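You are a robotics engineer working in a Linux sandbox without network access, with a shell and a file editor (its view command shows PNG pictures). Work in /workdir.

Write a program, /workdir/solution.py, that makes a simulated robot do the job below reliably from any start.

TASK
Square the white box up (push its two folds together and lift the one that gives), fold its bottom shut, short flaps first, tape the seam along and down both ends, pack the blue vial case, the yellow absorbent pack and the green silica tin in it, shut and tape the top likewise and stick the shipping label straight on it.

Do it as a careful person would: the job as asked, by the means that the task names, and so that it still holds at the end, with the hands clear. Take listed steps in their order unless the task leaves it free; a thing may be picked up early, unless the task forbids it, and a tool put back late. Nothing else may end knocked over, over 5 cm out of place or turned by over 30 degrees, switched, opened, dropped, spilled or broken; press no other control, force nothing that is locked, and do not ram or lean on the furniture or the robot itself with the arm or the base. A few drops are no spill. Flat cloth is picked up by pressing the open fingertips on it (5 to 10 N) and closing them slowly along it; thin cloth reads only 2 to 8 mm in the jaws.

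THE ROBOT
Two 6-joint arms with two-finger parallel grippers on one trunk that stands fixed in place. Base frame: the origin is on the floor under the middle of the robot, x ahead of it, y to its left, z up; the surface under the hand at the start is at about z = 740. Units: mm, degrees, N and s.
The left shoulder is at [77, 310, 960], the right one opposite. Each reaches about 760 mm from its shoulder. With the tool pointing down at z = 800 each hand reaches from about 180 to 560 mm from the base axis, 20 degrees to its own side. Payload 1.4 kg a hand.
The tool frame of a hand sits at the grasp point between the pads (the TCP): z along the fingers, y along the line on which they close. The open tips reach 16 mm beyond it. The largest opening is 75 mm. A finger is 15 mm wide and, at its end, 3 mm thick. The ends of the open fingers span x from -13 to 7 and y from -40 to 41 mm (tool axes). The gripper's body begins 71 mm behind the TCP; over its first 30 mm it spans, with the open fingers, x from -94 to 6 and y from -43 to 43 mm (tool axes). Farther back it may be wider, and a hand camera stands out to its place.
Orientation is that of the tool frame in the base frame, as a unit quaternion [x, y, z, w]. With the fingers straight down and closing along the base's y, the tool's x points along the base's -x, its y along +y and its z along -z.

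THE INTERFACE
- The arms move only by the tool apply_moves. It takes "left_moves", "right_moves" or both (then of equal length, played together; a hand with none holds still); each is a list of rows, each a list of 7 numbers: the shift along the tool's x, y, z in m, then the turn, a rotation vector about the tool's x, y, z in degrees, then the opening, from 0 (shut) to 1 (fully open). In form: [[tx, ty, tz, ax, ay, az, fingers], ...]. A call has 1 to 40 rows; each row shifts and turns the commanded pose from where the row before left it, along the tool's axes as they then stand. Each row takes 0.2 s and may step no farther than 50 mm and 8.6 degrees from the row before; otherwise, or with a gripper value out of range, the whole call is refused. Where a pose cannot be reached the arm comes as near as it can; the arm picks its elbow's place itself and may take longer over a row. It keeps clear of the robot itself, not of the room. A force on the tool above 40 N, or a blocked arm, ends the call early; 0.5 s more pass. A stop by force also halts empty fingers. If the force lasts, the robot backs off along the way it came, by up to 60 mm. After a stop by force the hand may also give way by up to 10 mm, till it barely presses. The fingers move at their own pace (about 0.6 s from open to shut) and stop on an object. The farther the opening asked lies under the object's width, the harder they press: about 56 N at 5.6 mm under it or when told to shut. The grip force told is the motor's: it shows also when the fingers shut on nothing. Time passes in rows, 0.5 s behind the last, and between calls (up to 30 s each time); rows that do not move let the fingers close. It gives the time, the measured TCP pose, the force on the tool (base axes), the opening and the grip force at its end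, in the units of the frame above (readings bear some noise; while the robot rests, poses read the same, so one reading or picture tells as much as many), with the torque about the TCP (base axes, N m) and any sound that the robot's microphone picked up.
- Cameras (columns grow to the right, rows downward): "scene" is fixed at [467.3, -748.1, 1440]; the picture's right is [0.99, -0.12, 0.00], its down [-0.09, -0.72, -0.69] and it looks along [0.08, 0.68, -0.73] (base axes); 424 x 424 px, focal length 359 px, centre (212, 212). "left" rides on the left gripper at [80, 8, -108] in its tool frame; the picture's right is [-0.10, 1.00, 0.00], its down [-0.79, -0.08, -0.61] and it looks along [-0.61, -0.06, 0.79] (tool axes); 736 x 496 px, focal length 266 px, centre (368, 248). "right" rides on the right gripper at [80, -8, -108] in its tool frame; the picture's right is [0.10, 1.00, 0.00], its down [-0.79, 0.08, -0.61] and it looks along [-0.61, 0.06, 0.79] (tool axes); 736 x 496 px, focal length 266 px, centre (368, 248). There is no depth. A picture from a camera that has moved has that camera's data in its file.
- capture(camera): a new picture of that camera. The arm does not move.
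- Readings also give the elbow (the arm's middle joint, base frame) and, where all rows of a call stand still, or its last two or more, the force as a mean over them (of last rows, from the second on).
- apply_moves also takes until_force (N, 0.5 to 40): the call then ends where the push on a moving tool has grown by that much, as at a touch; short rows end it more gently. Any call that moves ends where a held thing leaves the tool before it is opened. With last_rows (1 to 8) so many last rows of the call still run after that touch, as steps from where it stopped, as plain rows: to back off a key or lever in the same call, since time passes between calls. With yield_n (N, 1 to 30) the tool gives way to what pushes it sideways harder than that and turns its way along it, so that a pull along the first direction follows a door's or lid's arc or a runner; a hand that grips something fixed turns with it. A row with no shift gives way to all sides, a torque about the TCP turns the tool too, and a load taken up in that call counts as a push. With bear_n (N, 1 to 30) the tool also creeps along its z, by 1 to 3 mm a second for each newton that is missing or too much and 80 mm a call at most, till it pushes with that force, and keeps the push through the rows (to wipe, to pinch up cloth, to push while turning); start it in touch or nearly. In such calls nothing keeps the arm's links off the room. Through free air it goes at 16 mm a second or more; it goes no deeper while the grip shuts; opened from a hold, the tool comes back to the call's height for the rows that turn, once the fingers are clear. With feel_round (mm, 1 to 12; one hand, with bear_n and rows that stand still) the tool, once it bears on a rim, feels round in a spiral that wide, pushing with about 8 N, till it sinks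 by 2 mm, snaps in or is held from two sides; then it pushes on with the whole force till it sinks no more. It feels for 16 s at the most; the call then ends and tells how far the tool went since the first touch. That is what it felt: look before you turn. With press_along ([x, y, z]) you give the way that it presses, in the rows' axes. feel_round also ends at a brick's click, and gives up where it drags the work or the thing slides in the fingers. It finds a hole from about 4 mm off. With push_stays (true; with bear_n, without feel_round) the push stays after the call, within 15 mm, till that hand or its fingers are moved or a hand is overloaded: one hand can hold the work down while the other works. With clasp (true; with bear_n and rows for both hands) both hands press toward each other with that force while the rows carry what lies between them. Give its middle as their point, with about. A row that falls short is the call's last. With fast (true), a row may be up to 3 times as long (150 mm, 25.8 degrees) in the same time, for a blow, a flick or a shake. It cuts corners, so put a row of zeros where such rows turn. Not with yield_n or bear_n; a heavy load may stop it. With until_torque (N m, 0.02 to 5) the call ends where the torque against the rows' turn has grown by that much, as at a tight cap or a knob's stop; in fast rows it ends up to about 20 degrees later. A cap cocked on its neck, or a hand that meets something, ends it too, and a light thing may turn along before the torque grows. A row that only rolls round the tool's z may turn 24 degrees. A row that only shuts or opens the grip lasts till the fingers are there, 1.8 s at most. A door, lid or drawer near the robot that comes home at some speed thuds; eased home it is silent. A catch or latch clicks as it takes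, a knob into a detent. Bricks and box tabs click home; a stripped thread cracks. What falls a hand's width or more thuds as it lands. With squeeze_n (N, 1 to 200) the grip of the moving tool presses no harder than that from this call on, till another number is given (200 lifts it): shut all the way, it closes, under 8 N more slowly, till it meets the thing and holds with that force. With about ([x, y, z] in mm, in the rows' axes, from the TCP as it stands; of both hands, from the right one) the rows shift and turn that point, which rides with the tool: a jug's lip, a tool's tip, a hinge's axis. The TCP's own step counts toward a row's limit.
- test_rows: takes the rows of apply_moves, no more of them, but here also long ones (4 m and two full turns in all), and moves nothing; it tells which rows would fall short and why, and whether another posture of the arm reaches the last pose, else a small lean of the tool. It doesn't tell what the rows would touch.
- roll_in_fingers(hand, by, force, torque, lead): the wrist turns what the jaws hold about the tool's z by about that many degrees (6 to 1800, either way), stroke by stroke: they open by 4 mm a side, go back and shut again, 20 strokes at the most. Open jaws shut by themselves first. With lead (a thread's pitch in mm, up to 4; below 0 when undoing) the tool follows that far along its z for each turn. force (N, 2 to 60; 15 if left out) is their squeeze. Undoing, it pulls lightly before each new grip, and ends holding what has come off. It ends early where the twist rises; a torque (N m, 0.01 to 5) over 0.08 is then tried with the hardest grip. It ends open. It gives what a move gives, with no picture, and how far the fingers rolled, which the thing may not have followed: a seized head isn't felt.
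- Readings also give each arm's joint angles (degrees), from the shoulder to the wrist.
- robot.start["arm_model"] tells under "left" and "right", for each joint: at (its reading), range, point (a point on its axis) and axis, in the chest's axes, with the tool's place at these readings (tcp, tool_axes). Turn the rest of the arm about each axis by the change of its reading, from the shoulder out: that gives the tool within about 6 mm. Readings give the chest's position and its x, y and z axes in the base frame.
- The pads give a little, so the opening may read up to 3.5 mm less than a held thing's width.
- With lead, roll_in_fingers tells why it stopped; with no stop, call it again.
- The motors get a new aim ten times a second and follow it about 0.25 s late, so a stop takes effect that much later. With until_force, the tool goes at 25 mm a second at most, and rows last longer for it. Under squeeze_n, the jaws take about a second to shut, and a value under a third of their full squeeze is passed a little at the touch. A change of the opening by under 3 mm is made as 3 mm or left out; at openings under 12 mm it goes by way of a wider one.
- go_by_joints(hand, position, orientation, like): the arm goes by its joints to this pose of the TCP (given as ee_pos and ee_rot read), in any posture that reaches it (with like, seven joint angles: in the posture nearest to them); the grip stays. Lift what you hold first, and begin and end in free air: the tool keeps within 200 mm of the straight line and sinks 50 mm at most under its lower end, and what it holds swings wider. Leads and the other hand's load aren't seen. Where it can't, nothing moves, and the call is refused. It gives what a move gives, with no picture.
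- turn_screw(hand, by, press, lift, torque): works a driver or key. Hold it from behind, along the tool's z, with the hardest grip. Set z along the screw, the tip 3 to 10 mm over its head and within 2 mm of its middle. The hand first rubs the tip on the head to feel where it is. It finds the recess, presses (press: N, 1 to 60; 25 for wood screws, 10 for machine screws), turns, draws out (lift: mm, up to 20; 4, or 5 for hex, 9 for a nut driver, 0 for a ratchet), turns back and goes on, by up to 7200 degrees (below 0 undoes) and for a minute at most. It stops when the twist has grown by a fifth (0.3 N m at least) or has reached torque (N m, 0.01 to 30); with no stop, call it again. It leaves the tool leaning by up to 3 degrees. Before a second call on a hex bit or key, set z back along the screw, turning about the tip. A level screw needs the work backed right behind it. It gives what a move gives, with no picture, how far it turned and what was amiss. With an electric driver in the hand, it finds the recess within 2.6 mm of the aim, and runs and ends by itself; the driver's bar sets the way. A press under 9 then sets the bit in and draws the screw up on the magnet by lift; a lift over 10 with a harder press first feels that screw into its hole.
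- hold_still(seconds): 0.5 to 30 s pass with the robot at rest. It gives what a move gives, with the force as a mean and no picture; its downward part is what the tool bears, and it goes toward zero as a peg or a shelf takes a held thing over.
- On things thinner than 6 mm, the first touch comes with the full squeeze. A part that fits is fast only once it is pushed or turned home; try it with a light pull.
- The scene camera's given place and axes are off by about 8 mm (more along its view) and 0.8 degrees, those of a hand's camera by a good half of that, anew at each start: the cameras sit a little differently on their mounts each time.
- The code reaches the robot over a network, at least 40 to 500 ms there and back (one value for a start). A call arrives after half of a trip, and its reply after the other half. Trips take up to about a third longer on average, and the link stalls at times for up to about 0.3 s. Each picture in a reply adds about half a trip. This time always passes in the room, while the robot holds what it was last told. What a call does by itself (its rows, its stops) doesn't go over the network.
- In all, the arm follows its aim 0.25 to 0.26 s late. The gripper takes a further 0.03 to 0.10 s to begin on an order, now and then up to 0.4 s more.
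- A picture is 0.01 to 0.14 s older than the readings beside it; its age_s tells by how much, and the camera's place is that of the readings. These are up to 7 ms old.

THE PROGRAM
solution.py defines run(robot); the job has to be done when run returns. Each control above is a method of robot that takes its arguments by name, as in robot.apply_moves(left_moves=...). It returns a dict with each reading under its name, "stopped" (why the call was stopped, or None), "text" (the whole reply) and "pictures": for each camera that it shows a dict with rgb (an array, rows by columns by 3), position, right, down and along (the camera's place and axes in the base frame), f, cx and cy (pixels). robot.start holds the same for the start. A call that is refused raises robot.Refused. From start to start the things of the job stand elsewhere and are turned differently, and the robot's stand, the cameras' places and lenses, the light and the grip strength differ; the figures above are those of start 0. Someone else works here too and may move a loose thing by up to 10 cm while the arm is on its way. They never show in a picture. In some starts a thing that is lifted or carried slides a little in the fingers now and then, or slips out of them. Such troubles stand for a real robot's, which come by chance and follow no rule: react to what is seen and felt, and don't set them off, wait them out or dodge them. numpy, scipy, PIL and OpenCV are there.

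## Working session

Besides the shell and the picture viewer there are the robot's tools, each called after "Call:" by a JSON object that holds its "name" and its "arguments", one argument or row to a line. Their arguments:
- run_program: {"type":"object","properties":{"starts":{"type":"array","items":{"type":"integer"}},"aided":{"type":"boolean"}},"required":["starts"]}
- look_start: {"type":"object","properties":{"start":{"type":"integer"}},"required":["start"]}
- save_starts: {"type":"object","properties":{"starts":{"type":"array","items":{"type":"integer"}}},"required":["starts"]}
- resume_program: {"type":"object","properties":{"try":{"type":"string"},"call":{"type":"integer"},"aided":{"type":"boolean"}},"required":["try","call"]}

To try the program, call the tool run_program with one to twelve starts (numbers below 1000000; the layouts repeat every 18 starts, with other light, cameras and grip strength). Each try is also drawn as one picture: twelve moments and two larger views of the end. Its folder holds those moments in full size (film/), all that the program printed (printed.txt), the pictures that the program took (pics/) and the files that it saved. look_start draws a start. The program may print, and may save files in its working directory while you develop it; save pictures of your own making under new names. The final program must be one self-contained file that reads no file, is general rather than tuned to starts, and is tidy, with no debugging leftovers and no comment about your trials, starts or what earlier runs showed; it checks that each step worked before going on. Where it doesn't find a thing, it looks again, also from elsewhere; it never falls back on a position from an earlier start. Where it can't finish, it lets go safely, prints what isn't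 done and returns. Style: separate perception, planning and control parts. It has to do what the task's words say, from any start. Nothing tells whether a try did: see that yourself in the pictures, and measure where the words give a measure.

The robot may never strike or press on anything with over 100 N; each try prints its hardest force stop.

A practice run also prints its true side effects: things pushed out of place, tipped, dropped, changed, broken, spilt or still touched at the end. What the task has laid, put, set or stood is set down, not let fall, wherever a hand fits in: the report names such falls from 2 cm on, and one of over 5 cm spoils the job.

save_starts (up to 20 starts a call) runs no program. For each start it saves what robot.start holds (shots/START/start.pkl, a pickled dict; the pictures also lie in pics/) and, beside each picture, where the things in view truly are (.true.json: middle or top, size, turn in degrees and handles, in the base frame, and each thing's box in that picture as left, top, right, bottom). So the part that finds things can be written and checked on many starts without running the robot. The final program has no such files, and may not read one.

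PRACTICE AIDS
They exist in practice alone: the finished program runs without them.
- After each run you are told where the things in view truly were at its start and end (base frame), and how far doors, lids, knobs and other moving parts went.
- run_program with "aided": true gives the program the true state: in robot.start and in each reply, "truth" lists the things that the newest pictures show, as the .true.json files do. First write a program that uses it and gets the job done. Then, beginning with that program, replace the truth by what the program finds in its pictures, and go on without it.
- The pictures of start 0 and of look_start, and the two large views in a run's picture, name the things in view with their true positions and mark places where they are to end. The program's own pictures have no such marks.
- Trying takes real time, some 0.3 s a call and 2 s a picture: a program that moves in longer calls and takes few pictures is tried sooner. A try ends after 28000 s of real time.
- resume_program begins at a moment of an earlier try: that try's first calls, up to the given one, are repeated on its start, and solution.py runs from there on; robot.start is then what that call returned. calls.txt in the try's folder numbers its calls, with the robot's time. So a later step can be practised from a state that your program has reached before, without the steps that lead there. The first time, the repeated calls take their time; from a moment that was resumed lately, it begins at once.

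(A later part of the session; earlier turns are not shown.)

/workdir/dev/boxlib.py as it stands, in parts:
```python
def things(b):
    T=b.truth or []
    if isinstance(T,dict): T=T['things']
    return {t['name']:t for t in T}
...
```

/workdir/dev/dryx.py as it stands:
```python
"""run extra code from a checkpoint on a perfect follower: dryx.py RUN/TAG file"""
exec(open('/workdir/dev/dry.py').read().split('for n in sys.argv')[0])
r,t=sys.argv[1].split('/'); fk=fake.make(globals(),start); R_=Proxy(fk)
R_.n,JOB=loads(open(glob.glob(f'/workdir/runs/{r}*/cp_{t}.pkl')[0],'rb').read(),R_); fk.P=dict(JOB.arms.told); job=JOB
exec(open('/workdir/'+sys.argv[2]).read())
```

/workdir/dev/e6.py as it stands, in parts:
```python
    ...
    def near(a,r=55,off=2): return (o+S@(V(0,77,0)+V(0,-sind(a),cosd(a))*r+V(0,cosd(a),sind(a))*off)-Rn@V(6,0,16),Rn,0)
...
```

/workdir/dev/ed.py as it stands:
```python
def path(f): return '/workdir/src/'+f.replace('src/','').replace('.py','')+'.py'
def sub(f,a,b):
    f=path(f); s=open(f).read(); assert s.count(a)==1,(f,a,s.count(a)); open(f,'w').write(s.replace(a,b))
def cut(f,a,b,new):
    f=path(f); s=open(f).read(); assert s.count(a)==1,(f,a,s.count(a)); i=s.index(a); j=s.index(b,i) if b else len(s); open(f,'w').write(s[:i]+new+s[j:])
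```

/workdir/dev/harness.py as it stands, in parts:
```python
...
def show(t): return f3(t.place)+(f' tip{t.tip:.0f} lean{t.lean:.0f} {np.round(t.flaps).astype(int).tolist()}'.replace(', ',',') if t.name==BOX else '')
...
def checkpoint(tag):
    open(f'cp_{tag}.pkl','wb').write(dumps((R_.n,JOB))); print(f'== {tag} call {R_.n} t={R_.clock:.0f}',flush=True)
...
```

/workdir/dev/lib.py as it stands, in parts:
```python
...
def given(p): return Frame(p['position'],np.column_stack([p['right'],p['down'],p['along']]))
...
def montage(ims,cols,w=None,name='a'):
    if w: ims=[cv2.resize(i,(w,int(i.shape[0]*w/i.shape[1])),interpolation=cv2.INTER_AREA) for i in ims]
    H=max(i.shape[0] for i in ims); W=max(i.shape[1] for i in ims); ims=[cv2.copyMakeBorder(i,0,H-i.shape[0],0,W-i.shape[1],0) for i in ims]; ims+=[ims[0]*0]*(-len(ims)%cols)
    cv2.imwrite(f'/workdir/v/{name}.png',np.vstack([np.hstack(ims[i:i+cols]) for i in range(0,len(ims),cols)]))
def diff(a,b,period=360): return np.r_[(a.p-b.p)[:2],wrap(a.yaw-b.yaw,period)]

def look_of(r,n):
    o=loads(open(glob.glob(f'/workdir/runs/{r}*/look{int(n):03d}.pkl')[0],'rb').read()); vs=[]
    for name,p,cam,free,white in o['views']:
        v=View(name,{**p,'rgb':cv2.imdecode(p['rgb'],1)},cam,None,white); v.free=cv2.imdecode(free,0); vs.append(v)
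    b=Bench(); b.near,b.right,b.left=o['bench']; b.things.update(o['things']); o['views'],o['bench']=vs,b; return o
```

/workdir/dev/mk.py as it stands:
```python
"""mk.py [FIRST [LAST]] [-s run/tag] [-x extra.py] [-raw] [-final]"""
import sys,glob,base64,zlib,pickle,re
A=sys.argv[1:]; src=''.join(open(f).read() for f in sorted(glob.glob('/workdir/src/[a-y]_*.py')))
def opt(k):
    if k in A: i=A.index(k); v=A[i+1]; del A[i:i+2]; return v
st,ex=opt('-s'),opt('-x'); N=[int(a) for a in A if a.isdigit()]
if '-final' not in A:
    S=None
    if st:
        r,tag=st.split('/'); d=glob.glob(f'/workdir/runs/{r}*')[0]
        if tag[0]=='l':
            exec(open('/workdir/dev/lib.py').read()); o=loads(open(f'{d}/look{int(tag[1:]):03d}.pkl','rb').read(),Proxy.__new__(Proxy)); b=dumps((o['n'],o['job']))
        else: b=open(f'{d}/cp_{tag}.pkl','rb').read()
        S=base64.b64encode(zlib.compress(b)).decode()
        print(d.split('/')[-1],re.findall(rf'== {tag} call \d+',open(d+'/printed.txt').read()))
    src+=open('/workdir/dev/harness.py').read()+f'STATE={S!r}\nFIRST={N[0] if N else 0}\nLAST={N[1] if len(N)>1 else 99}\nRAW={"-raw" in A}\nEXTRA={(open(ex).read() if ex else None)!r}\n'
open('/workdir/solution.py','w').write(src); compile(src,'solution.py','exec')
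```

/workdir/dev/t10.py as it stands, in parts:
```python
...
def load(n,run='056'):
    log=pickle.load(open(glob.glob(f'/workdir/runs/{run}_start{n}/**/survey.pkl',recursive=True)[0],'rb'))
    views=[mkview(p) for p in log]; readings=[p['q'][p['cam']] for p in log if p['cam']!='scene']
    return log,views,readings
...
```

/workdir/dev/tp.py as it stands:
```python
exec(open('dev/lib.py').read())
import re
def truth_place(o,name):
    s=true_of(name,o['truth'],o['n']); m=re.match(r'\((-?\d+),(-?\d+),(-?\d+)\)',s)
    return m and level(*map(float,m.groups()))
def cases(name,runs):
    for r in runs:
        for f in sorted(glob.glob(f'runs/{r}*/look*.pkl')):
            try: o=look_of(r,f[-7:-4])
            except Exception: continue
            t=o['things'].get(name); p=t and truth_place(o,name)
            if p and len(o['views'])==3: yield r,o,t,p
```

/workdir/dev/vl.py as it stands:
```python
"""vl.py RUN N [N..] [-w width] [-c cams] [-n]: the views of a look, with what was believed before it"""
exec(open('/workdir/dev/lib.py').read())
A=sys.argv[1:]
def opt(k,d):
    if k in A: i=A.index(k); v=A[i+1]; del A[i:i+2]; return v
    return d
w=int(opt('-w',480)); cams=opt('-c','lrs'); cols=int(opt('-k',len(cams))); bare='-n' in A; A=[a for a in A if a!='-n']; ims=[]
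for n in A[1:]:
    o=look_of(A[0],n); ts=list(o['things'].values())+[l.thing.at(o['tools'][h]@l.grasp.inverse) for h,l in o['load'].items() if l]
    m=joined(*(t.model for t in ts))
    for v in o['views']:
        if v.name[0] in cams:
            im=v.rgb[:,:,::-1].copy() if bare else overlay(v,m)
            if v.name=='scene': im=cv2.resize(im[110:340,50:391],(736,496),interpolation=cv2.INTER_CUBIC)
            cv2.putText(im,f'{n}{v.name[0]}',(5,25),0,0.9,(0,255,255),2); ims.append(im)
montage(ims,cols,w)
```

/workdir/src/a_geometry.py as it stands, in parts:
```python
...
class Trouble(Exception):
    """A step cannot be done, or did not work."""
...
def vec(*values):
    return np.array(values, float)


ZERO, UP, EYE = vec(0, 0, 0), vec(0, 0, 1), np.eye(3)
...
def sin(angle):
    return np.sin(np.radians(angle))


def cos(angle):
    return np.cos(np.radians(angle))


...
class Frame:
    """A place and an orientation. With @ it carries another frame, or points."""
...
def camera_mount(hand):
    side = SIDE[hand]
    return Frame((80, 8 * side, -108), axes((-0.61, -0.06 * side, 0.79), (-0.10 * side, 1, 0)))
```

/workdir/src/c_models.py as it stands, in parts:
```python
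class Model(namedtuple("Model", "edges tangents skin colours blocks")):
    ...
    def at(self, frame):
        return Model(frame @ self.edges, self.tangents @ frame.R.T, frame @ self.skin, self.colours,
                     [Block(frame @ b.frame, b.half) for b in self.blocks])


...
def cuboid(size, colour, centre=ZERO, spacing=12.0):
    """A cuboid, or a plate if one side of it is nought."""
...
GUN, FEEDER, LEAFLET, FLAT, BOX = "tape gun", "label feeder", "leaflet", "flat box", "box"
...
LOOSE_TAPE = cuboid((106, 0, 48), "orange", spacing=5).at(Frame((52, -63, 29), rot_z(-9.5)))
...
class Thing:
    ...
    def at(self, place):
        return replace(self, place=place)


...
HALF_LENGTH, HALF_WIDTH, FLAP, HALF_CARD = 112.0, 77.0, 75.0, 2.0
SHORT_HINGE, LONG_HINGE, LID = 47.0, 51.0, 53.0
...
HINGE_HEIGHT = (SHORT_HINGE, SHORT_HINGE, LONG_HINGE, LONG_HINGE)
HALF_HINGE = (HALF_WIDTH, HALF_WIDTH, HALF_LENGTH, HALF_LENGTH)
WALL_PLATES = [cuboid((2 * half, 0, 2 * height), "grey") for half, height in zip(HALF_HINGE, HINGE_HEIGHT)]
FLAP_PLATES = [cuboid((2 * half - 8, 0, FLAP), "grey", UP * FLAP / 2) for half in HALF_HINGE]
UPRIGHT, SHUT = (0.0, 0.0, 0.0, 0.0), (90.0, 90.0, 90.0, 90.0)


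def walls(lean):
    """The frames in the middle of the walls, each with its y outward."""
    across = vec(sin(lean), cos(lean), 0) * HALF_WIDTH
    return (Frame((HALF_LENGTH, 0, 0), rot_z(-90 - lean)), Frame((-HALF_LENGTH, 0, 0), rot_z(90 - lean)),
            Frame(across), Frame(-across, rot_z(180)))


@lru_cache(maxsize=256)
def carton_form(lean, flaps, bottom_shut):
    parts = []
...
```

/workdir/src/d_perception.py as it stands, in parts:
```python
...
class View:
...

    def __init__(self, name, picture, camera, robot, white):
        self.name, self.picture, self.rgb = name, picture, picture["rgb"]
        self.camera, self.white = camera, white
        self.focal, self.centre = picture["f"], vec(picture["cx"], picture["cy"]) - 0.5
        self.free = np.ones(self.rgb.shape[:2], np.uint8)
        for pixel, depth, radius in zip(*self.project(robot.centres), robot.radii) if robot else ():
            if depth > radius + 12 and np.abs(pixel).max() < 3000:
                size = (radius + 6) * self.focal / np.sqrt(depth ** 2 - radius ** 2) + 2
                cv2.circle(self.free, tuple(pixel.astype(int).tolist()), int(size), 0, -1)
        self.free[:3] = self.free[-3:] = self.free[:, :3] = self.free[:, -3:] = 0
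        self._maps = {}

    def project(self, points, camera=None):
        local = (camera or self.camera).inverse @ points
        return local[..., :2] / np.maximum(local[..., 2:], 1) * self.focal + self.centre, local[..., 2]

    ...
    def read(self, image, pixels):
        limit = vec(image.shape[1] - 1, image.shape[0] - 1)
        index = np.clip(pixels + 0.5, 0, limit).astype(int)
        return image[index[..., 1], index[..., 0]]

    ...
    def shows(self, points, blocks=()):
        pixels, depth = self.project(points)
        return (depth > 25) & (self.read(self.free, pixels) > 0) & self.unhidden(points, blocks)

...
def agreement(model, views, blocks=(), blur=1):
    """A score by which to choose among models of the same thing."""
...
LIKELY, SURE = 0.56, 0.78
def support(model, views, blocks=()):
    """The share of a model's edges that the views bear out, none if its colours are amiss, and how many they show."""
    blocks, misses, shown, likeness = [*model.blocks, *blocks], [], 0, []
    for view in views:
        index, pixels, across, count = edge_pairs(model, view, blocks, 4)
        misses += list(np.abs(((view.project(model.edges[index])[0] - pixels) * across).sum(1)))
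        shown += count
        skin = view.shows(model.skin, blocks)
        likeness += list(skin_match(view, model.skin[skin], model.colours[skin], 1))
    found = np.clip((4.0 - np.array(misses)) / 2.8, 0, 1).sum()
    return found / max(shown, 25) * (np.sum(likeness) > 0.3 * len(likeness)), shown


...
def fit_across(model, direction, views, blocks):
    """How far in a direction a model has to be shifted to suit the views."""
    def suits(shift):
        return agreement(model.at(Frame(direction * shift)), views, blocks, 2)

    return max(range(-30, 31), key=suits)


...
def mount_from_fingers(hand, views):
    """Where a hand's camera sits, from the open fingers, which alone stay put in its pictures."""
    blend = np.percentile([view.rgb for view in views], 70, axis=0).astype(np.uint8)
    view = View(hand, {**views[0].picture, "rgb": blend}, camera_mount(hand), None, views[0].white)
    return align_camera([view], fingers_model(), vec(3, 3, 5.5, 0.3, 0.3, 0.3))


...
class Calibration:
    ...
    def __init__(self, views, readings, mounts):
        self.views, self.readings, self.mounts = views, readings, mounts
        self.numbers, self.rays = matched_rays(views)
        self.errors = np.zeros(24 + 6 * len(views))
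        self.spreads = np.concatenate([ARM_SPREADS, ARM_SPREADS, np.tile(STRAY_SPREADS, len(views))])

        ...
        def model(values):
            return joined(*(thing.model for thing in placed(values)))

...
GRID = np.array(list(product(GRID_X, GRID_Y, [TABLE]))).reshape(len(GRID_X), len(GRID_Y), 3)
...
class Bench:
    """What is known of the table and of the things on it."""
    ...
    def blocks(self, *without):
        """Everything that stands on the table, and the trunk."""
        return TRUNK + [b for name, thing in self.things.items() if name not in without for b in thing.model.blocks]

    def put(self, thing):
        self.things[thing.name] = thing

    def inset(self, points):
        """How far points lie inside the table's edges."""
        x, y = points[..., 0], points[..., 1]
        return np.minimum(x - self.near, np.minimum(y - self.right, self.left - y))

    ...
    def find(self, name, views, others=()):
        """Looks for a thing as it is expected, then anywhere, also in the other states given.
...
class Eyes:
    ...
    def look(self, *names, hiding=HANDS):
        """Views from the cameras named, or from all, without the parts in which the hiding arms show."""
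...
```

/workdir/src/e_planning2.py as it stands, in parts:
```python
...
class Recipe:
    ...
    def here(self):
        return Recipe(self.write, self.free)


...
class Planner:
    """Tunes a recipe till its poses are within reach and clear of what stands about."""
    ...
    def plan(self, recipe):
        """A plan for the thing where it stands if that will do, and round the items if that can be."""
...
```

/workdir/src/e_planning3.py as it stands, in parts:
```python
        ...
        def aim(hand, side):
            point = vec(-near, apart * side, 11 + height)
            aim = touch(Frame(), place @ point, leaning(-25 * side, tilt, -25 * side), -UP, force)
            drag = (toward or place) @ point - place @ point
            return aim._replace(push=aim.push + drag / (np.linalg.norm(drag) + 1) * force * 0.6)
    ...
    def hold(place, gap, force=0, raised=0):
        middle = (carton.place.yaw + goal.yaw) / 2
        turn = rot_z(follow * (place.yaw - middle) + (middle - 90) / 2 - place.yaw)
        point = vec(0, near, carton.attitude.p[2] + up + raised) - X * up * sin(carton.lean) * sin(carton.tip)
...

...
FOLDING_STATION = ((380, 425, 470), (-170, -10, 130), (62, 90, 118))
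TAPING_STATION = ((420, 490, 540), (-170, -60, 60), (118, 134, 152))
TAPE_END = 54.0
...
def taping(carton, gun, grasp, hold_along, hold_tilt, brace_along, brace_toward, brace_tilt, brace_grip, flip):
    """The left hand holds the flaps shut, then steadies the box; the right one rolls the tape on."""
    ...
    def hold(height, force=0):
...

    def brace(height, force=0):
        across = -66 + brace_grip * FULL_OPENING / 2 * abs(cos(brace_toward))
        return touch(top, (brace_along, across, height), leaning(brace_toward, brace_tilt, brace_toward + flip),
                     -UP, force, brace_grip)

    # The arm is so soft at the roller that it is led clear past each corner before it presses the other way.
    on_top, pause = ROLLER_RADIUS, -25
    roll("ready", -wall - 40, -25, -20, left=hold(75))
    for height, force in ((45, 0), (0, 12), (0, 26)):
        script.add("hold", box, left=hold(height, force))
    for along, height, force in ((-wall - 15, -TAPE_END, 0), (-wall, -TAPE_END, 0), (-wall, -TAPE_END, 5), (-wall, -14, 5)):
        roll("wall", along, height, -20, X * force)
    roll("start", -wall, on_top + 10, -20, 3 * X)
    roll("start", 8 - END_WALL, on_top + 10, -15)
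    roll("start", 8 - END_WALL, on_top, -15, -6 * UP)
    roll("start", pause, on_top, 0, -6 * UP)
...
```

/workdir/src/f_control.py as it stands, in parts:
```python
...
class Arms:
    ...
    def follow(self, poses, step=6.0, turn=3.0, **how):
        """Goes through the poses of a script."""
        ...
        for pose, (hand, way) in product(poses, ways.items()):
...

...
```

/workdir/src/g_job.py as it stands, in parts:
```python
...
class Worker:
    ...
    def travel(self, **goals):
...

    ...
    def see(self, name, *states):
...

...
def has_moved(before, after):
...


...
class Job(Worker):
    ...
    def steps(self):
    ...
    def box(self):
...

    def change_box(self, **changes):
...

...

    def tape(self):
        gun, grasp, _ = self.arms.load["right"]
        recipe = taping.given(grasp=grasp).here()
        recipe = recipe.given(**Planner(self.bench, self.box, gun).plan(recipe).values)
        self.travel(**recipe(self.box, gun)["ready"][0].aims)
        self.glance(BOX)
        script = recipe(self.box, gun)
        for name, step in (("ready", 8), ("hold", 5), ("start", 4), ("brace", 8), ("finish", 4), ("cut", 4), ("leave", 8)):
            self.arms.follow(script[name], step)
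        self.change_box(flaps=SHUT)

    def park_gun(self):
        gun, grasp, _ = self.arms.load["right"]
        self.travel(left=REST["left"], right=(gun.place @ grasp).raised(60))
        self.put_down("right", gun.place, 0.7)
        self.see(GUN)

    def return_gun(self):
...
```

View /workdir/v/a.png

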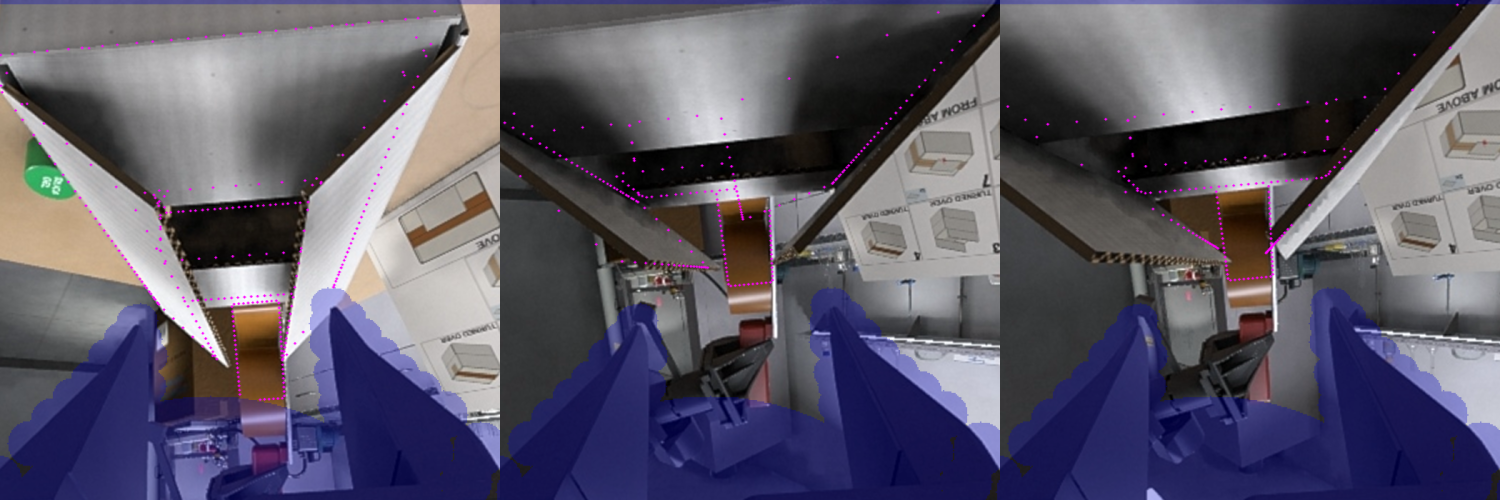

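```bash
cd /workdir && cat > dev/t.py <<'EOF'
from ed import *
f='src/d_perception.py'
sub(f,'''        return (depth > 25) & (self.read''','''        return (depth > self.nearest) & (self.read''')
sub(f,'''    def __init__(self, name, picture, camera, robot, white):
        self.name, self.picture, self.rgb = name, picture, picture["rgb"]
        self.camera, self.white = camera, white''','''    def __init__(self, name, picture, camera, robot, white, nearest=110):
        self.name, self.picture, self.rgb = name, picture, picture["rgb"]
        self.camera, self.white, self.nearest = camera, white, nearest''')
sub(f,'camera_mount(hand), None, views[0].white)','camera_mount(hand), None, views[0].white, 25)')
sub('src/e_planning3.py','left=hold(75))','left=hold(95))')
sub('src/e_planning3.py','(-170, -60, 60), (118','(-210, -110, 40), (118')
f='src/g_job.py'
cut(f,'    def tape(self):','    def park_gun','''    def tape(self):
        gun, grasp, weight = self.arms.load["right"]
        recipe = taping.given(**Planner(self.bench, self.box, gun).plan(taping.given(grasp=grasp).here()).values)
        self.travel(**recipe(self.box, gun, grasp=grasp)["ready"][0].aims)
        before, view = self.box, self.eyes.look("left", hiding=["left"])
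        if not self.bench.find(BOX, view + self.eyes.look("scene")) or has_moved(before, self.box):
            raise Trouble("the box has been moved")
        held = self.arms.aim["right"].tool @ grasp.inverse
        off = fit_across(LOOSE_TAPE.at(held), held.R[:, 2], view, self.box.model.blocks)
        if off is None:
            raise Trouble("the tape gun is not where it should be in the fingers")
        script = recipe(self.box, gun, grasp=grasp.shifted(-off * UP))
        for name, poses in script.items():
            self.arms.follow(poses, 8 if name in ("ready", "brace", "leave") else 4)
        self.change_box(flaps=SHUT)

''')
sub('src/d_perception.py','''    """How far in a direction a model has to be shifted to suit the views."""
    def suits(shift):
        return agreement(model.at(Frame(direction * shift)), views, blocks, 2)

    return max(range(-30, 31), key=suits)
''','''    """How far in a direction a model has to be shifted to suit the views, if it does so anywhere near."""
    shifted = {shift: model.at(Frame(direction * shift)) for shift in range(-30, 31)}
    best = max(shifted, key=lambda shift: agreement(shifted[shift], views, blocks, 2))
    return best if support(shifted[best], views, blocks)[0] > LIKELY else None
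''')
EOF
PYTHONPATH=dev python dev/t.py; cat > dev/t.py <<'EOF'
exec(open('dev/tp.py').read())
rng=np.random.default_rng(0); bad=0
for r,o,t,p in cases(BOX,['070','075','082']):
    d=diff(t.place,p,180)
    if np.abs(d).max()>25: continue
    V=o['views']; out=f"{r}/{o['n']}"; t0=time.time()
    for k in range(3):
        a=rng.uniform(0,360); g=t.at(t.place.shifted(vec(cos(a),sin(a),0)*rng.uniform(35,100)*(k>0))); B=o['bench']; B.put(g)
        ok=B.find(BOX,V); f=B.things[BOX]; e=diff(f.place,p,180)-vec(3,4,2)
        out+=f" {e.round().astype(int)}{support(f.model,V,B.blocks(BOX))[0]:.2f}" if ok else ' none'
        out+='!!'*int(ok and np.abs(e).max()>7)
    print(out,f'{time.time()-t0:.0f}s')
EOF
OMP_NUM_THREADS=1 python dev/t.py
```

```text
070/105 none none none 12s
070/109 [-3  1 -1]0.90 [-3  1 -1]0.90 [-3  1 -1]0.90 5s
070/116 none none none 12s
070/120 [-4  3 -1]0.92 [-4  3 -1]0.92 [-4  3 -1]0.92 5s
070/124 [-3  3 -2]0.79 [-4  2 -1]0.77 [-3  3 -2]0.79 8s
070/136 [-1 -1  0]0.83 [-2 -1  0]0.86 [-2 -2 -1]0.83 2s
070/140 [-2 -2 -1]0.79 [-2 -2 -1]0.79 [-1  1 -1]0.80 2s
070/148 [-2 -1  1]0.80 [-2  0  1]0.80 [-2  0  1]0.80 6s
070/152 [ 1 -2  0]0.83 [ 0 -2  0]0.83 [ 0 -2  0]0.83 5s
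070/159 [ 0  1 -1]0.79 [ 1  2 -1]0.81 [ 0  1 -1]0.78 5s
070/163 [-1  1 -1]0.87 [0 1 0]0.86 [-1  1 -1]0.88 6s
070/174 [-2  4  2]0.88 [-2  4  2]0.88 [-2  4  2]0.88 5s
070/179 [-2  4  2]0.89 [-8  7  0]0.85!! [-2  4  2]0.89 5s
070/190 [-2  3  2]0.90 [-2  3  2]0.90 [-2  3  2]0.90 6s
070/194 [-2  3  2]0.90 [0 1 2]0.90 [-2  3  2]0.90 6s
075/197 [ 0  2 -1]0.77 [ 0  2 -1]0.77 [ 0  2 -1]0.78 9s
075/203 [0 0 0]0.78 [0 0 0]0.78 [-2  2  0]0.77 9s
075/207 [-1  1 -2]0.89 [-2  1 -2]0.89 [-1  1 -2]0.88 6s
075/212 [-2  1 -2]0.90 [-2  1 -2]0.90 [-2  1 -2]0.90 5s
075/223 [-1 -1  0]0.89 [-1 -1  0]0.89 [-1 -1  0]0.89 5s
075/227 [-1  0  0]0.90 [-1  0  0]0.90 [-1  0  0]0.91 5s
075/235 [0 1 0]0.78 [3 5 0]0.79 [1 1 1]0.79 5s
075/239 [-2 -3  0]0.81 [-1 -3  1]0.77 [-1 -3  1]0.78 6s
075/243 [ 3  1 -1]0.93 [ 3  1 -1]0.93 [ 3  1 -1]0.93 5s
082/207 [0 0 0]0.78 [0 0 0]0.78 [0 0 0]0.78 7s
082/214 [ 1 -1  1]0.77 [ 1 -1  1]0.77 [ 1 -1  1]0.77 9s
082/218 [ 1 -1  1]0.87 [ 2 -1  2]0.87 [ 2 -1  1]0.86 5s
082/223 [ 1 -1  1]0.86 [ 1 -1  1]0.87 [ 1 -1  1]0.87 6s
082/234 [ 0  0 -1]0.84 [ 0  0 -1]0.85 [ 0  0 -1]0.85 5s
082/238 [ 1  0 -1]0.89 [ 1  0 -1]0.89 [ 1  0 -1]0.89 5s
082/246 [-1 -3  1]0.75 [-1 -3  1]0.73 [ 0 -3  0]0.75 7s
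082/250 [ 1  3 -1]0.64 [ 0 -1  2]0.62 [ 1  4 -1]0.64 7s
082/281 [3 0 2]0.73 [3 0 2]0.73 [3 0 2]0.73 3s
082/289 [ 1  3 -1]0.77 [ 1  3 -1]0.77 [ 2  3 -1]0.77 3s
```

```bash
cd /workdir && cat > dev/t2.py <<'EOF'
from ed import *
f='src/c_models.py'
sub(f,'''WALL_PLATES = [cuboid((2 * half, 0, 2 * height), "grey") for half, height in zip(HALF_HINGE, HINGE_HEIGHT)]
FLAP_PLATES = [cuboid((2 * half - 8, 0, FLAP), "grey", UP * FLAP / 2) for half in HALF_HINGE]
UPRIGHT, SHUT = (0.0, 0.0, 0.0, 0.0), (90.0, 90.0, 90.0, 90.0)
''','''UPRIGHT, SHUT = (0.0, 0.0, 0.0, 0.0), (90.0, 90.0, 90.0, 90.0)


def card(width, height, centre=ZERO):
    """An upright plate whose colour counts only on its outside, toward y."""
    plate = cuboid((width, 0, height), "grey", centre)
    return plate._replace(skin=plate.skin + vec(0, 3.1, 0))


WALL_PLATES = [card(2 * half, 2 * height) for half, height in zip(HALF_HINGE, HINGE_HEIGHT)]
FLAP_PLATES = [card(2 * half - 8, FLAP, UP * FLAP / 2) for half in HALF_HINGE]
''')
EOF
PYTHONPATH=dev python dev/t2.py; sed -i "s/\['070','075','082'\]/['070']/" dev/t.py; OMP_NUM_THREADS=1 python dev/t.py | head -7; python dev/vl.py 070 105 -w 480
```

```text
070/105 none none none 11s
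070/109 [-3  1 -1]0.90 [-3  1 -1]0.90 [-3  1 -1]0.90 5s
070/116 none none none 11s
070/120 [-4  3 -1]0.92 [-4  3 -1]0.92 [-4  3 -1]0.92 4s
070/124 none [97 -1 -1]0.67!! none 11s
070/136 [-1 -1  0]0.83 [-1  0  0]0.86 [-1  0  0]0.86 2s
070/140 [-2 -2 -1]0.79 [-2 -1 -1]0.80 [-2 -2 -1]0.79 2s
```

View /workdir/v/a.png

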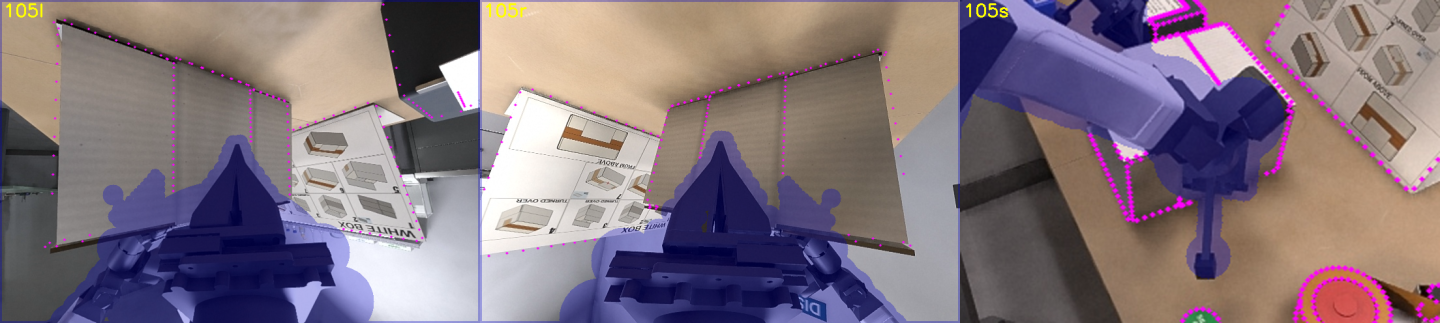

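```bash
cd /workdir && cat > dev/t3.py <<'EOF'
exec(open('dev/tp.py').read())
for r,n in (('070',105),('070',109),('070',124),('070',136),('075',197),('082',281)):
    o=look_of(r,n); t=o['things'][BOX]; B=o['bench']; b=B.blocks(); out=f'{r}/{n}'
    for v in o['views']:
        s=v.read(v.hsv,v.project(t.model.skin[v.shows(t.model.skin,b)])[0])
        G=GRID[::3,::3].reshape(-1,3); G=G[(B.inset(G)>20)&(G[:,0]<720)]; g=v.read(v.hsv,v.project(G[v.shows(G,b)])[0])
        P=lambda a,k:(np.percentile(a[:,k],[10,50,90])*100).round().astype(int) if len(a) else ''
        out+=f' |{v.name[0]} {len(s)} S{P(s,1)} V{P(s,2)} tab{P(g,1)}'
    print(out)
EOF
OMP_NUM_THREADS=1 python dev/t3.py
```

```text
070/105 |l 55 S[ 7 11 14] V[43 51 56] tab[21 24 30] |r 57 S[20 23 26] V[29 48 56] tab[26 29 32] |s 35 S[ 1 22 27] V[ 34  41 102] tab[24 29 33]
070/109 |l 189 S[ 2  2 11] V[ 59 104 108] tab[22 28 31] |r 191 S[ 0  1 23] V[ 45  77 105] tab[22 28 31] |s 186 S[ 1  1 24] V[ 46  98 102] tab[24 29 33]
070/124 |l 219 S[ 2  9 22] V[ 44  69 101] tab[16 24 29] |r 208 S[ 4 17 24] V[42 60 91] tab[16 20 49] |s 199 S[ 1  1 24] V[ 47  99 102] tab[23 30 33]
070/136 |l 125 S[ 9 10 21] V[40 52 70] tab[24 29 31] |r 126 S[ 9 13 18] V[35 48 70] tab[15 24 31] |s 208 S[ 2  9 14] V[34 46 59] tab[24 29 32]
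075/197 |l 174 S[ 1  6 32] V[10 66 93] tab[20 28 31] |r 120 S[ 1  7 14] V[49 57 88] tab[ 8 30 32] |s 177 S[ 1 10 14] V[46 59 80] tab[25 31 34]
082/281 |l 86 S[ 6  8 47] V[ 44  92 101] tab |r 0 S V tab[29 30 32] |s 278 S[ 0  9 72] V[ 49  82 106] tab[25 30 73]
```

```bash
cd /workdir && cat > dev/t2.py <<'EOF'
from ed import *
f='src/d_perception.py'
sub(f,'''        skin = view.shows(model.skin, blocks)
        likeness +=''','''        skin = view.shows(model.skin, blocks) & (model.colours != "grey")
        likeness +=''')
sub(f,'(np.sum(likeness) > 0.3 * len(likeness))','(np.sum(likeness) >= 0.3 * len(likeness))')
sub(f,'''    """The share of a model's edges that the views bear out, none if its colours are amiss, and how many they show."""''',
'''    """The share of a model's edges that the views bear out, and how many they show.

    The share is none if its colours are amiss; grey does not count, as it takes on the table's tint in the shade.
    """''')
EOF
PYTHONPATH=dev python dev/t2.py; OMP_NUM_THREADS=1 python dev/t.py | head -6
cat > dev/t2.py <<'EOF'
from ed import *
f='src/g_job.py'
sub(f,'''        self.change_box(flaps=SHUT)

''','''        self.change_box(flaps=SHUT)

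    def is_taped(self):
        """Whether the tape is seen on the seam, as much of the box as shows."""
        share = share_coloured(self.box.frame @ SEAM, "orange", self.eyes.look(), self.bench.blocks())
        return share is not None and share > 0.85

''')
sub('src/c_models.py','''UPRIGHT, SHUT =''','''# Points on both sides of the seam that the tape must cover, along it and down its ends.
SEAM = np.array([(x, y, z) for y in (-8, 8) for x, z in (*((x, LID + 1) for x in range(-100, 101, 20)),
                                                         *product((-115, 115), (LID - 18, LID - 32)))], float)
UPRIGHT, SHUT =''')
EOF
PYTHONPATH=dev python dev/t2.py; cat > dev/x1.py <<'EOF'
job=JOB
job.tape(); checkpoint('taped')
job.park_gun(); job.see(BOX); print(job.is_taped())
EOF
cat >> dev/drystubs.py <<'EOF'
Bench.find=lambda s,name,*a: name in s.things
fit_across=lambda *a:3
share_coloured=lambda *a:1
EOF
OMP_NUM_THREADS=1 python dev/dryx.py 082/d dev/x1.py 2>&1 | cut -c1-150; python dev/mk.py 5 6 -s 082/d -x dev/x1.py
```

```text
070/105 [ 0  1 -1]0.82 [ 2  4 -2]0.81 [ 0  3 -1]0.84 5s
070/109 [-3  1 -1]0.90 [-3  1 -1]0.90 [-3  1 -1]0.90 5s
070/116 [-1  1 -1]0.74 [3 2 1]0.77 none 11s
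070/120 [-4  3 -1]0.92 [-4  3 -1]0.92 [-4  3 -1]0.92 5s
070/124 [-3  3 -2]0.79 [-2 -1  0]0.80 [-3 -2  0]0.79 6s
070/136 [-1 -1  0]0.83 [-1  0  0]0.86 [-1  0  0]0.86 2s
 taping  w4.6 6s  arms@finish24=4 held@finish21=5
== taped call 257 t=76
True
082_start4 ['== d call 242']
```

Call:
{"name": "resume_program", "arguments": {
  "try": "runs/082_start4",
  "call": 242,
  "aided": true
}}

```text
start 4: the program ran to its end; ended at 718 s after 78 calls; force stops 0; side effects: none; picture: runs/083_start4/film.png
truly, at the start (base frame, mm): white box middle [495.0, -25.0, 742.0], turned -90.0 degrees; blue vial case middle [490.0, 277.0, 759.0], turned 91.0 degrees; white box inside top [450.0, -25.0, 818.0], turned -90.0 degrees; yellow absorbent pack middle [490.0, 149.0, 755.0], turned -100.0 degrees; green silica tin middle [400.0, -365.0, 758.0], turned -90.0 degrees; shipping label middle [615.0, 240.0, 815.0], turned -90.0 degrees; white box back bottom flap middle [406.0, -175.0, 751.0], turned to 0.0 degrees (shut 90.0, open 0.0); white box right bottom flap middle [410.0, -210.0, 744.0], turned to -0.0 degrees (shut 90.0, open 0.0); white box front bottom flap middle [406.0, -25.0, 742.0], turned to 0.0 degrees (shut 90.0, open 0.0); white box left bottom flap middle [410.0, 10.0, 748.0], turned to 0.0 degrees (shut 90.0, open 0.0); white box back wall middle [495.0, -175.0, 751.0], turned to 178.0 degrees (shut 90.0, open 0.0); white box left wall middle [495.0, 10.0, 748.0], turned to 2.0 degrees (shut 90.0, open 0.0); white box right wall middle [495.0, -210.0, 744.0], turned to 2.0 degrees (shut 90.0, open 0.0); label feeder middle [641.0, 240.0, 777.0], turned -90.0 degrees; white box left top flap middle [580.0, 10.0, 748.0], turned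 to 0.0 degrees (shut 90.0, open 0.0); white box back top flap middle [584.0, -175.0, 751.0], turned to 0.0 degrees (shut 90.0, open 0.0)
truly, at the end (base frame, mm): white box middle [485.0, -17.0, 792.0], turned -92.0 degrees; blue vial case middle [440.0, 450.0, 759.0], turned 92.0 degrees; white box inside top [408.0, -15.0, 748.0], turned -92.0 degrees; yellow absorbent pack middle [382.0, 564.0, 755.0], turned -84.0 degrees; green silica tin middle [400.0, -365.0, 758.0], turned -90.0 degrees; shipping label middle [615.0, 240.0, 815.0], turned -90.0 degrees; white box left top flap middle [411.0, 94.0, 877.0], turned to 0.0 degrees (shut 90.0, open 0.0); white box right top flap middle [405.0, -129.0, 877.0], turned to 0.5 degrees (shut 90.0, open 0.0); white box front top flap middle [483.0, -17.0, 881.0], turned to 2.4 degrees (shut 90.0, open 0.0); white box back top flap middle [331.0, -18.0, 881.0], turned to 0.7 degrees (shut 90.0, open 0.0); white box left wall middle [411.0, 94.0, 792.0], turned to 88.0 degrees (shut 90.0, open 0.0); white box right wall middle [404.0, -129.0, 792.0], turned to 88.0 degrees (shut 90.0, open 0.0); white box left bottom flap middle [411.0, 56.0, 746.0], turned to 89.9 degrees (shut 90.0, open 0.0); white box right bottom flap middle [404.0, -91.0, 746.0], turned to 89.9 degrees (shut 90.0, open 0.0); white box back wall middle [331.0, -18.0, 792.0], turned to 92.0 degrees (shut 90.0, open 0.0); white box front bottom flap middle [446.0, -16.0, 742.0], turned to 90.2 degrees (shut 90.0, open 0.0)
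truly, parts that move: white box back bottom flap turns from 90 (shut) to 0 (open) degrees: 0 at the start, 0 to 90.3 on the way, 90.3 at the end; white box right bottom flap turns from 90 (shut) to 0 (open) degrees: -0 at the start, -0 to 90.1 on the way, 89.9 at the end; white box front bottom flap turns from 90 (shut) to 0 (open) degrees: 0 at the start, 0 to 90.3 on the way, 90.2 at the end; white box left bottom flap turns from 90 (shut) to 0 (open) degrees: 0 at the start, 0 to 90 on the way, 89.9 at the end; white box back wall turns from 90 (shut) to 0 (open) degrees: 178 at the start, 92 to 178 on the way, 92 at the end; white box left wall turns from 90 (shut) to 0 (open) degrees: 2 at the start, 2 to 88 on the way, 88 at the end; white box right wall turns from 90 (shut) to 0 (open) degrees: 2 at the start, 2 to 88 on the way, 88 at the end; white box left top flap turns from 90 (shut) to 0 (open) degrees: 0 at the start, -1.3 to 0.7 on the way, 0 at the end
 taping  w4.6 6s  arms@finish24=4 held@finish21=5
  [245] box (492,-170,129) tip0 lean2 [90,90,48,40] T (488,-172,126) z866 tip180 wall88 lb88 fb45 bb47 rb88 2s
  [248] heard rip, rip stopped None
  [249] heard rip, rip stopped None
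  [250] heard rip, rip stopped None
  [253] heard rip, rip, rip, rip stopped None
  [254] heard rip, rip stopped None
  [255] heard rip, rip stopped None
  [256] heard snap stopped None
== taped call 257 t=584
  [265] pe gun (513,-416,61) T (511,-420,59) z769 1s
  [268] box (493,-168,129) tip0 lean2 [90,90,90,90] T (488,-175,129) z866 tip180 wall88 lb90 fb90 bb90 rb90 1s
True
== 5 call 271 t=602
   turn the box over
 laying_down ->(461,3,90) w2.9 3s  
 shifting  w0.0 0s  
  [275] box (492,-170,128) tip180 lean0 [0,0,0,0] T (488,-173,127) z866 tip180 wall88 lb90 fb90 bb90 rb90 1s
  [282] t pack NOT FOUND, guess (374,586,-83) T (382,564,-84) z755 1s
  [282] box (458,3,91) tip180 lean0 [0,0,0,0] T (451,-2,89) z866 tip180 wall88 fb90 bb90 rb90 1s
 laying_down  w2.9 1s  
  [286] box (456,8,91) tip180 lean0 [0,0,0,0] T (451,-2,89) z866 tip180 wall88 fb90 bb90 rb90 1s
  [293] box (454,-22,89) tip90 lean0 [0,0,0,0] T (448,-22,88) z818 tip90 wall88 fb90 bb90 rb90 1s
 standing_up ->(546,-32,89) w1.5 4s  
 shifting  w0.0 0s  
  [297] box (451,-19,89) tip90 lean0 [0,0,0,0] T (448,-22,88) z818 tip90 wall88 fb90 bb90 rb90 1s
  [304] box (549,-33,89) tip90 lean0 [0,0,0,0] T (545,-40,88) z818 tip90 wall88 fb90 bb90 rb90 1s
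 standing_up  w1.5 0s  
  [308] box (545,-34,89) tip90 lean0 [0,0,0,0] T (545,-40,88) z818 tip90 wall88 lb90 fb90 bb90 rb90 1s
  [320] box (409,-11,90) tip0 lean0 [0,0,0,0] T (408,-18,89) z792 tip0 wall88 lb90 fb90 rb90 1s
== 6 call 320 t=717
```

```bash
cd /workdir && cat > dev/t.py <<'EOF'
exec(open('dev/lib.py').read())
a=look_of('083',268)['views']; c=look_of('083',293)['views']; d=look_of('083',320)['views']
z=lambda v,x,y,w,h,s: cv2.resize(v.rgb[y:y+h,x:x+w,::-1],None,fx=s,fy=s,interpolation=cv2.INTER_CUBIC)
montage([z(a[2],130,150,170,150,2.6),z(c[2],110,110,170,150,2.6),z(d[2],100,120,170,150,2.6)],3)
EOF
python dev/t.py; grep -n "turn_over\|stand_up" runs/083_start4/moves.txt | cut -c1-230
```

```text
22:288 turn_over 12r | l at [418 122 866] off [-8.2 -7. 3.2] 2d ask [0 -15 0] push [-2 -5 1] F [0 6 -3] w 74.8 | r at [422 -106 866] off [-8.3 4.2 4.7] 2d ask [0 15 0] push [3 16 -1] F [0 -7 0] w 75.0
23:289 turn_over 39r | l at [463 99 869] off [-4.7 -6.2 4.9] 1d ask [0 -15 0] push [1 -8 1] F [0 8 0] w 74.8 | r at [456 -129 869] off [-1. 4.9 4.4] 1d ask [0 15 0] push [1 10 1] F [-2 -6 0] w 75.0
24:290 turn_over 16r | l at [463 124 855] off [-1.3 -3. 2.5] 0d ask [0 0 0] push [0 3 1] F [-3 -1 1] w 74.8 | r at [455 -154 855] off [-1.4 -0.6 2.7] 0d ask [0 0 0] push [1 3 -2] F [-3 2 1] w 75.0
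32:310 stand_up 10r | l at [456 79 829] off [-1. -1.2 2.5] 1d ask [0 0 0] push [10 -1 -5] F [-1 0 2] w 44.6 | r at [452 -145 829] off [-2.4 -1.4 3.6] 0d ask [0 0 0] push [22 1 -11] F [-2 -1 2] w 44.5
33:311 stand_up 2r | l at [456 79 829] off [-1. -4.5 1.1] 1d ask [0 0 0] push [5 0 -3] F [-1 -1 1] w 2.9 | r at [452 -145 829] off [-2.5 1.3 2.5] 1d ask [0 0 0] push [21 0 -9] F [-1 0 -1] w 3.0
34:312 stand_up 36r | l at [368 99 923] off [0.2 -1.3 0.7] 1d ask [0 0 0] push [0 0 -1] F [-4 1 -2] w 2.9 | r at [372 -125 923] off [-1.5 -1.4 2.7] 0d ask [0 0 0] push [0 0 -5] F [-5 -2 -1] w 2.9
35:313 stand_up 6r | l at [368 99 906] off [0.4 -0.9 6. ] 1d ask [0 0 0] push [-1 -1 -10] F [0 0 9] w 2.9 | r at [372 -125 906] off [-1.8 0.4 10.5] 1d ask [0 0 0] push [-1 1 -19] F [4 2 18] w 2.9
36:314 stand_up 2r | l at [368 99 906] off [3.5 -1.6 4.5] 1d ask [0 0 0] push [-2 -1 -8] F [2 0 8] w 3.4 | r at [372 -125 906] off [1.3 0.7 5.2] 1d ask [0 0 0] push [-1 0 -10] F [3 2 7] w 3.4
37:315 stand_up 22r | l at [425 100 882] off [-2.2 -0.8 4.1] 0d ask [0 0 0] push [0 0 -6] F [-5 3 4] w 3.4 | r at [429 -124 882] off [-4.1 -1.2 5. ] 1d ask [0 0 0] push [0 1 -7] F [-4 -1 2] w 3.4
38:316 stand_up 2r | l at [425 100 882] off [-1.9 -1. 1.2] 0d ask [0 0 0] push [0 0 -1] F [-3 0 0] w 37.3 | r at [429 -124 882] off [-4. -1.2 3.2] 1d ask [0 0 0] push [0 1 -4] F [0 0 0] w 37.4
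39:317 stand_up 7r | l at [428 100 952] off [-1. -0.9 -0.9] 1d ask [0 0 0] push [0 0 1] F [-2 2 -2] w 37.3 | r at [432 -124 952] off [-2.3 -0.4 0. ] 1d ask [0 0 0] push [1 0 -1] F [-2 0 -2] w 37.4
```

View /workdir/v/a.png

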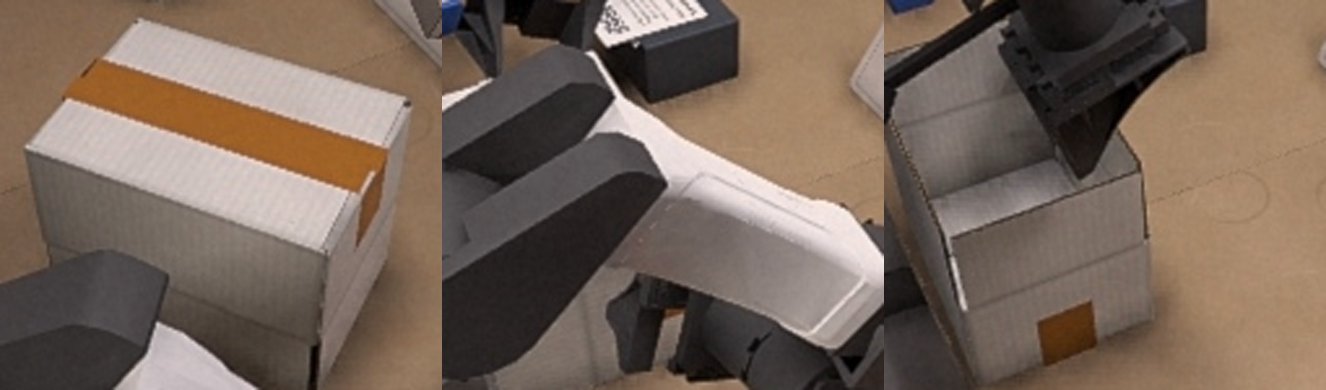

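```bash
cd /workdir && cat > dev/x1.py <<'EOF'
for k in (6,7,8,9,10,11):
    print('==',k); job.steps()[k][1]()
EOF
OMP_NUM_THREADS=1 python dev/dryx.py 083/6 dev/x1.py 2>&1 | cut -c1-170 | tail -50
```

```text
== 6
 packing  w0.0 0s  
== 7
   here (409,-11,90) marg1@lower6=16 body1@lower6=11
 packing ->(429,148,113) w1.1 2s  
 shifting  w0.8 1s  
 packing  w0.8 0s  
== 8
   here (429,148,113) marg1@above3=50 body1@lower6=37 fing1@leave7=10
 packing ->(401,-150,87) w1.5 2s  
 shifting  w0.0 1s  
 packing  w1.5 0s  
== 9
   here (401,-150,87) arms@fold8=6
 folding_short ->(470,16,86) w2.7 2s  
 shifting  w0.0 1s  
 folding_short  w2.6 0s  
 bending  w1.2 0s  
 bending  w1.2 0s  
 folding_short  w2.7 0s  
== 10
   here (470,16,86) marg1@finish24=159 marg2@leave31=99 arms@cut28=35 held@finish21=32 trunk/0@finish24=24
 taping ->(506,-144,134) w6.6 12s  held@finish21=6 trunk/0@finish27=7
 shifting  w0.9 1s  
 taping  w6.6 10s  held@finish21=6 trunk/0@finish27=7
 bending  w0.5 1s  
 bending  w1.5 1s  
 folding_long  w0.0 0s  
 taking_gun  w0.0 0s  
 taping  w6.6 6s  trunk/0@finish27=7
== 11
 returning_gun  w0.0 0s  
```

```bash
cd /workdir && python dev/mk.py 6 10 -s 083/6
```

```text
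083_start4 ['== 6 call 320']
```

Call:
{"name": "resume_program", "arguments": {
  "try": "runs/083_start4",
  "call": 320,
  "aided": true
}}

```text
start 4: the program ran to its end; ended at 813 s after 44 calls; force stops 1, the hardest at 53 N; side effects: parcel vials is still touched; parcel pads is still touched; picture: runs/084_start4/film.png
truly, at the start (base frame, mm): white box middle [495.0, -25.0, 742.0], turned -90.0 degrees; blue vial case middle [490.0, 277.0, 759.0], turned 91.0 degrees; white box inside top [450.0, -25.0, 818.0], turned -90.0 degrees; yellow absorbent pack middle [490.0, 149.0, 755.0], turned -100.0 degrees; green silica tin middle [400.0, -365.0, 758.0], turned -90.0 degrees; shipping label middle [615.0, 240.0, 815.0], turned -90.0 degrees; white box back bottom flap middle [406.0, -175.0, 751.0], turned to 0.0 degrees (shut 90.0, open 0.0); white box right bottom flap middle [410.0, -210.0, 744.0], turned to -0.0 degrees (shut 90.0, open 0.0); white box front bottom flap middle [406.0, -25.0, 742.0], turned to 0.0 degrees (shut 90.0, open 0.0); white box left bottom flap middle [410.0, 10.0, 748.0], turned to 0.0 degrees (shut 90.0, open 0.0); white box back wall middle [495.0, -175.0, 751.0], turned to 178.0 degrees (shut 90.0, open 0.0); white box left wall middle [495.0, 10.0, 748.0], turned to 2.0 degrees (shut 90.0, open 0.0); white box right wall middle [495.0, -210.0, 744.0], turned to 2.0 degrees (shut 90.0, open 0.0); label feeder middle [641.0, 240.0, 777.0], turned -90.0 degrees; white box left top flap middle [580.0, 10.0, 748.0], turned to 0.0 degrees (shut 90.0, open 0.0); white box back top flap middle [584.0, -175.0, 751.0], turned to 0.0 degrees (shut 90.0, open 0.0)
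truly, at the end (base frame, mm): white box middle [498.0, 165.0, 792.0], turned -73.0 degrees; blue vial case middle [449.0, 146.0, 766.0], turned -72.0 degrees; white box inside top [424.0, 143.0, 748.0], turned -73.0 degrees; yellow absorbent pack middle [405.0, 114.0, 801.0], turned 112.0 degrees; green silica tin middle [400.0, -365.0, 758.0], turned -90.0 degrees; shipping label middle [615.0, 240.0, 815.0], turned -90.0 degrees; white box back wall middle [352.0, 116.0, 792.0], turned to 92.0 degrees (shut 90.0, open 0.0); white box back bottom flap middle [388.0, 127.0, 742.0], turned to 90.1 degrees (shut 90.0, open 0.0); white box right bottom flap middle [445.0, 69.0, 746.0], turned to 89.8 degrees (shut 90.0, open 0.0); white box right wall middle [457.0, 33.0, 792.0], turned to 88.0 degrees (shut 90.0, open 0.0); white box back top flap middle [352.0, 116.0, 881.0], turned to 0.7 degrees (shut 90.0, open 0.0); white box front bottom flap middle [461.0, 154.0, 742.0], turned to 90.1 degrees (shut 90.0, open 0.0); white box right top flap middle [457.0, 34.0, 877.0], turned to 0.5 degrees (shut 90.0, open 0.0); white box front top flap middle [496.0, 164.0, 881.0], turned to 2.4 degrees (shut 90.0, open 0.0); white box left top flap middle [392.0, 248.0, 877.0], turned to -1.0 degrees (shut 90.0, open 0.0); label feeder middle [641.0, 240.0, 777.0], turned -90.0 degrees
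truly, parts that move: white box back bottom flap turns from 90 (shut) to 0 (open) degrees: 0 at the start, 0 to 90.3 on the way, 90.1 at the end; white box right bottom flap turns from 90 (shut) to 0 (open) degrees: -0 at the start, -0 to 90.1 on the way, 89.8 at the end; white box front bottom flap turns from 90 (shut) to 0 (open) degrees: 0 at the start, 0 to 90.3 on the way, 90.1 at the end; white box left bottom flap turns from 90 (shut) to 0 (open) degrees: 0 at the start, 0 to 90 on the way, 89.8 at the end; white box back wall turns from 90 (shut) to 0 (open) degrees: 178 at the start, 92 to 178 on the way, 92 at the end; white box left wall turns from 90 (shut) to 0 (open) degrees: 2 at the start, 2 to 88 on the way, 88 at the end; white box right wall turns from 90 (shut) to 0 (open) degrees: 2 at the start, 2 to 88 on the way, 88 at the end; white box left top flap turns from 90 (shut) to 0 (open) degrees: 0 at the start, -1.3 to 0.7 on the way, -1 at the end
== 6 call 320 t=0
   pack the blue vial case
 packing  w0.0 0s  
  [324] t pack (370,571,-83) T (382,564,-84) z755 0s
  [324] l case (430,456,-88) T (440,450,92) z759 0s
  [332] box (409,-12,90) tip0 lean0 [0,0,0,0] T (408,-18,89) z792 tip0 wall88 bb90 fb90 rb90 1s
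== 7 call 335 t=754
   pack the yellow absorbent pack
 packing ->(429,148,113) w0.8 2s  
 shifting  w0.2 1s  
  [339] t pack (382,549,-83) T (382,564,-84) z755 0s
  [339] box (410,-14,91) tip0 lean0 [0,0,0,0] T (408,-16,89) z792 tip0 wall88 bb90 lb90 fb90 rb90 0s
  [346] box (428,146,111) tip0 lean0 [0,0,0,0] T (425,140,107) z792 tip0 wall88 bb90 lb90 fb90 rb90 1s
 packing  w0.9 0s  
  [350] t pack (367,573,-82) T (382,564,-84) z755 0s
 packing  w1.3 0s  
  [354] t pack (369,570,-83) T (382,564,-84) z755 0s
  [362] box (420,143,108) tip0 lean0 [0,0,0,0] T (425,140,107) z792 tip0 wall88 bb90 fb90 rb90 1s
  [363] heard None stopped stopped in row 21 (left hand): the force on the tool passed its limit at 53 N (the readings are from after the stop); the commanded pose is now the measured one
  [363] TEXT stops so far: 1, the hardest at 53 N
  [364] TEXT stops so far: 1, the hardest at 53 N
ERR Trouble('a move was stopped: stopped in row 21 (left hand): the force on the tool passed its limit at 53 N (the readings are from after the stop); the commanded pose is now the measured one') ['pack:2338', 'move:1911']
== err call 364 t=813
```

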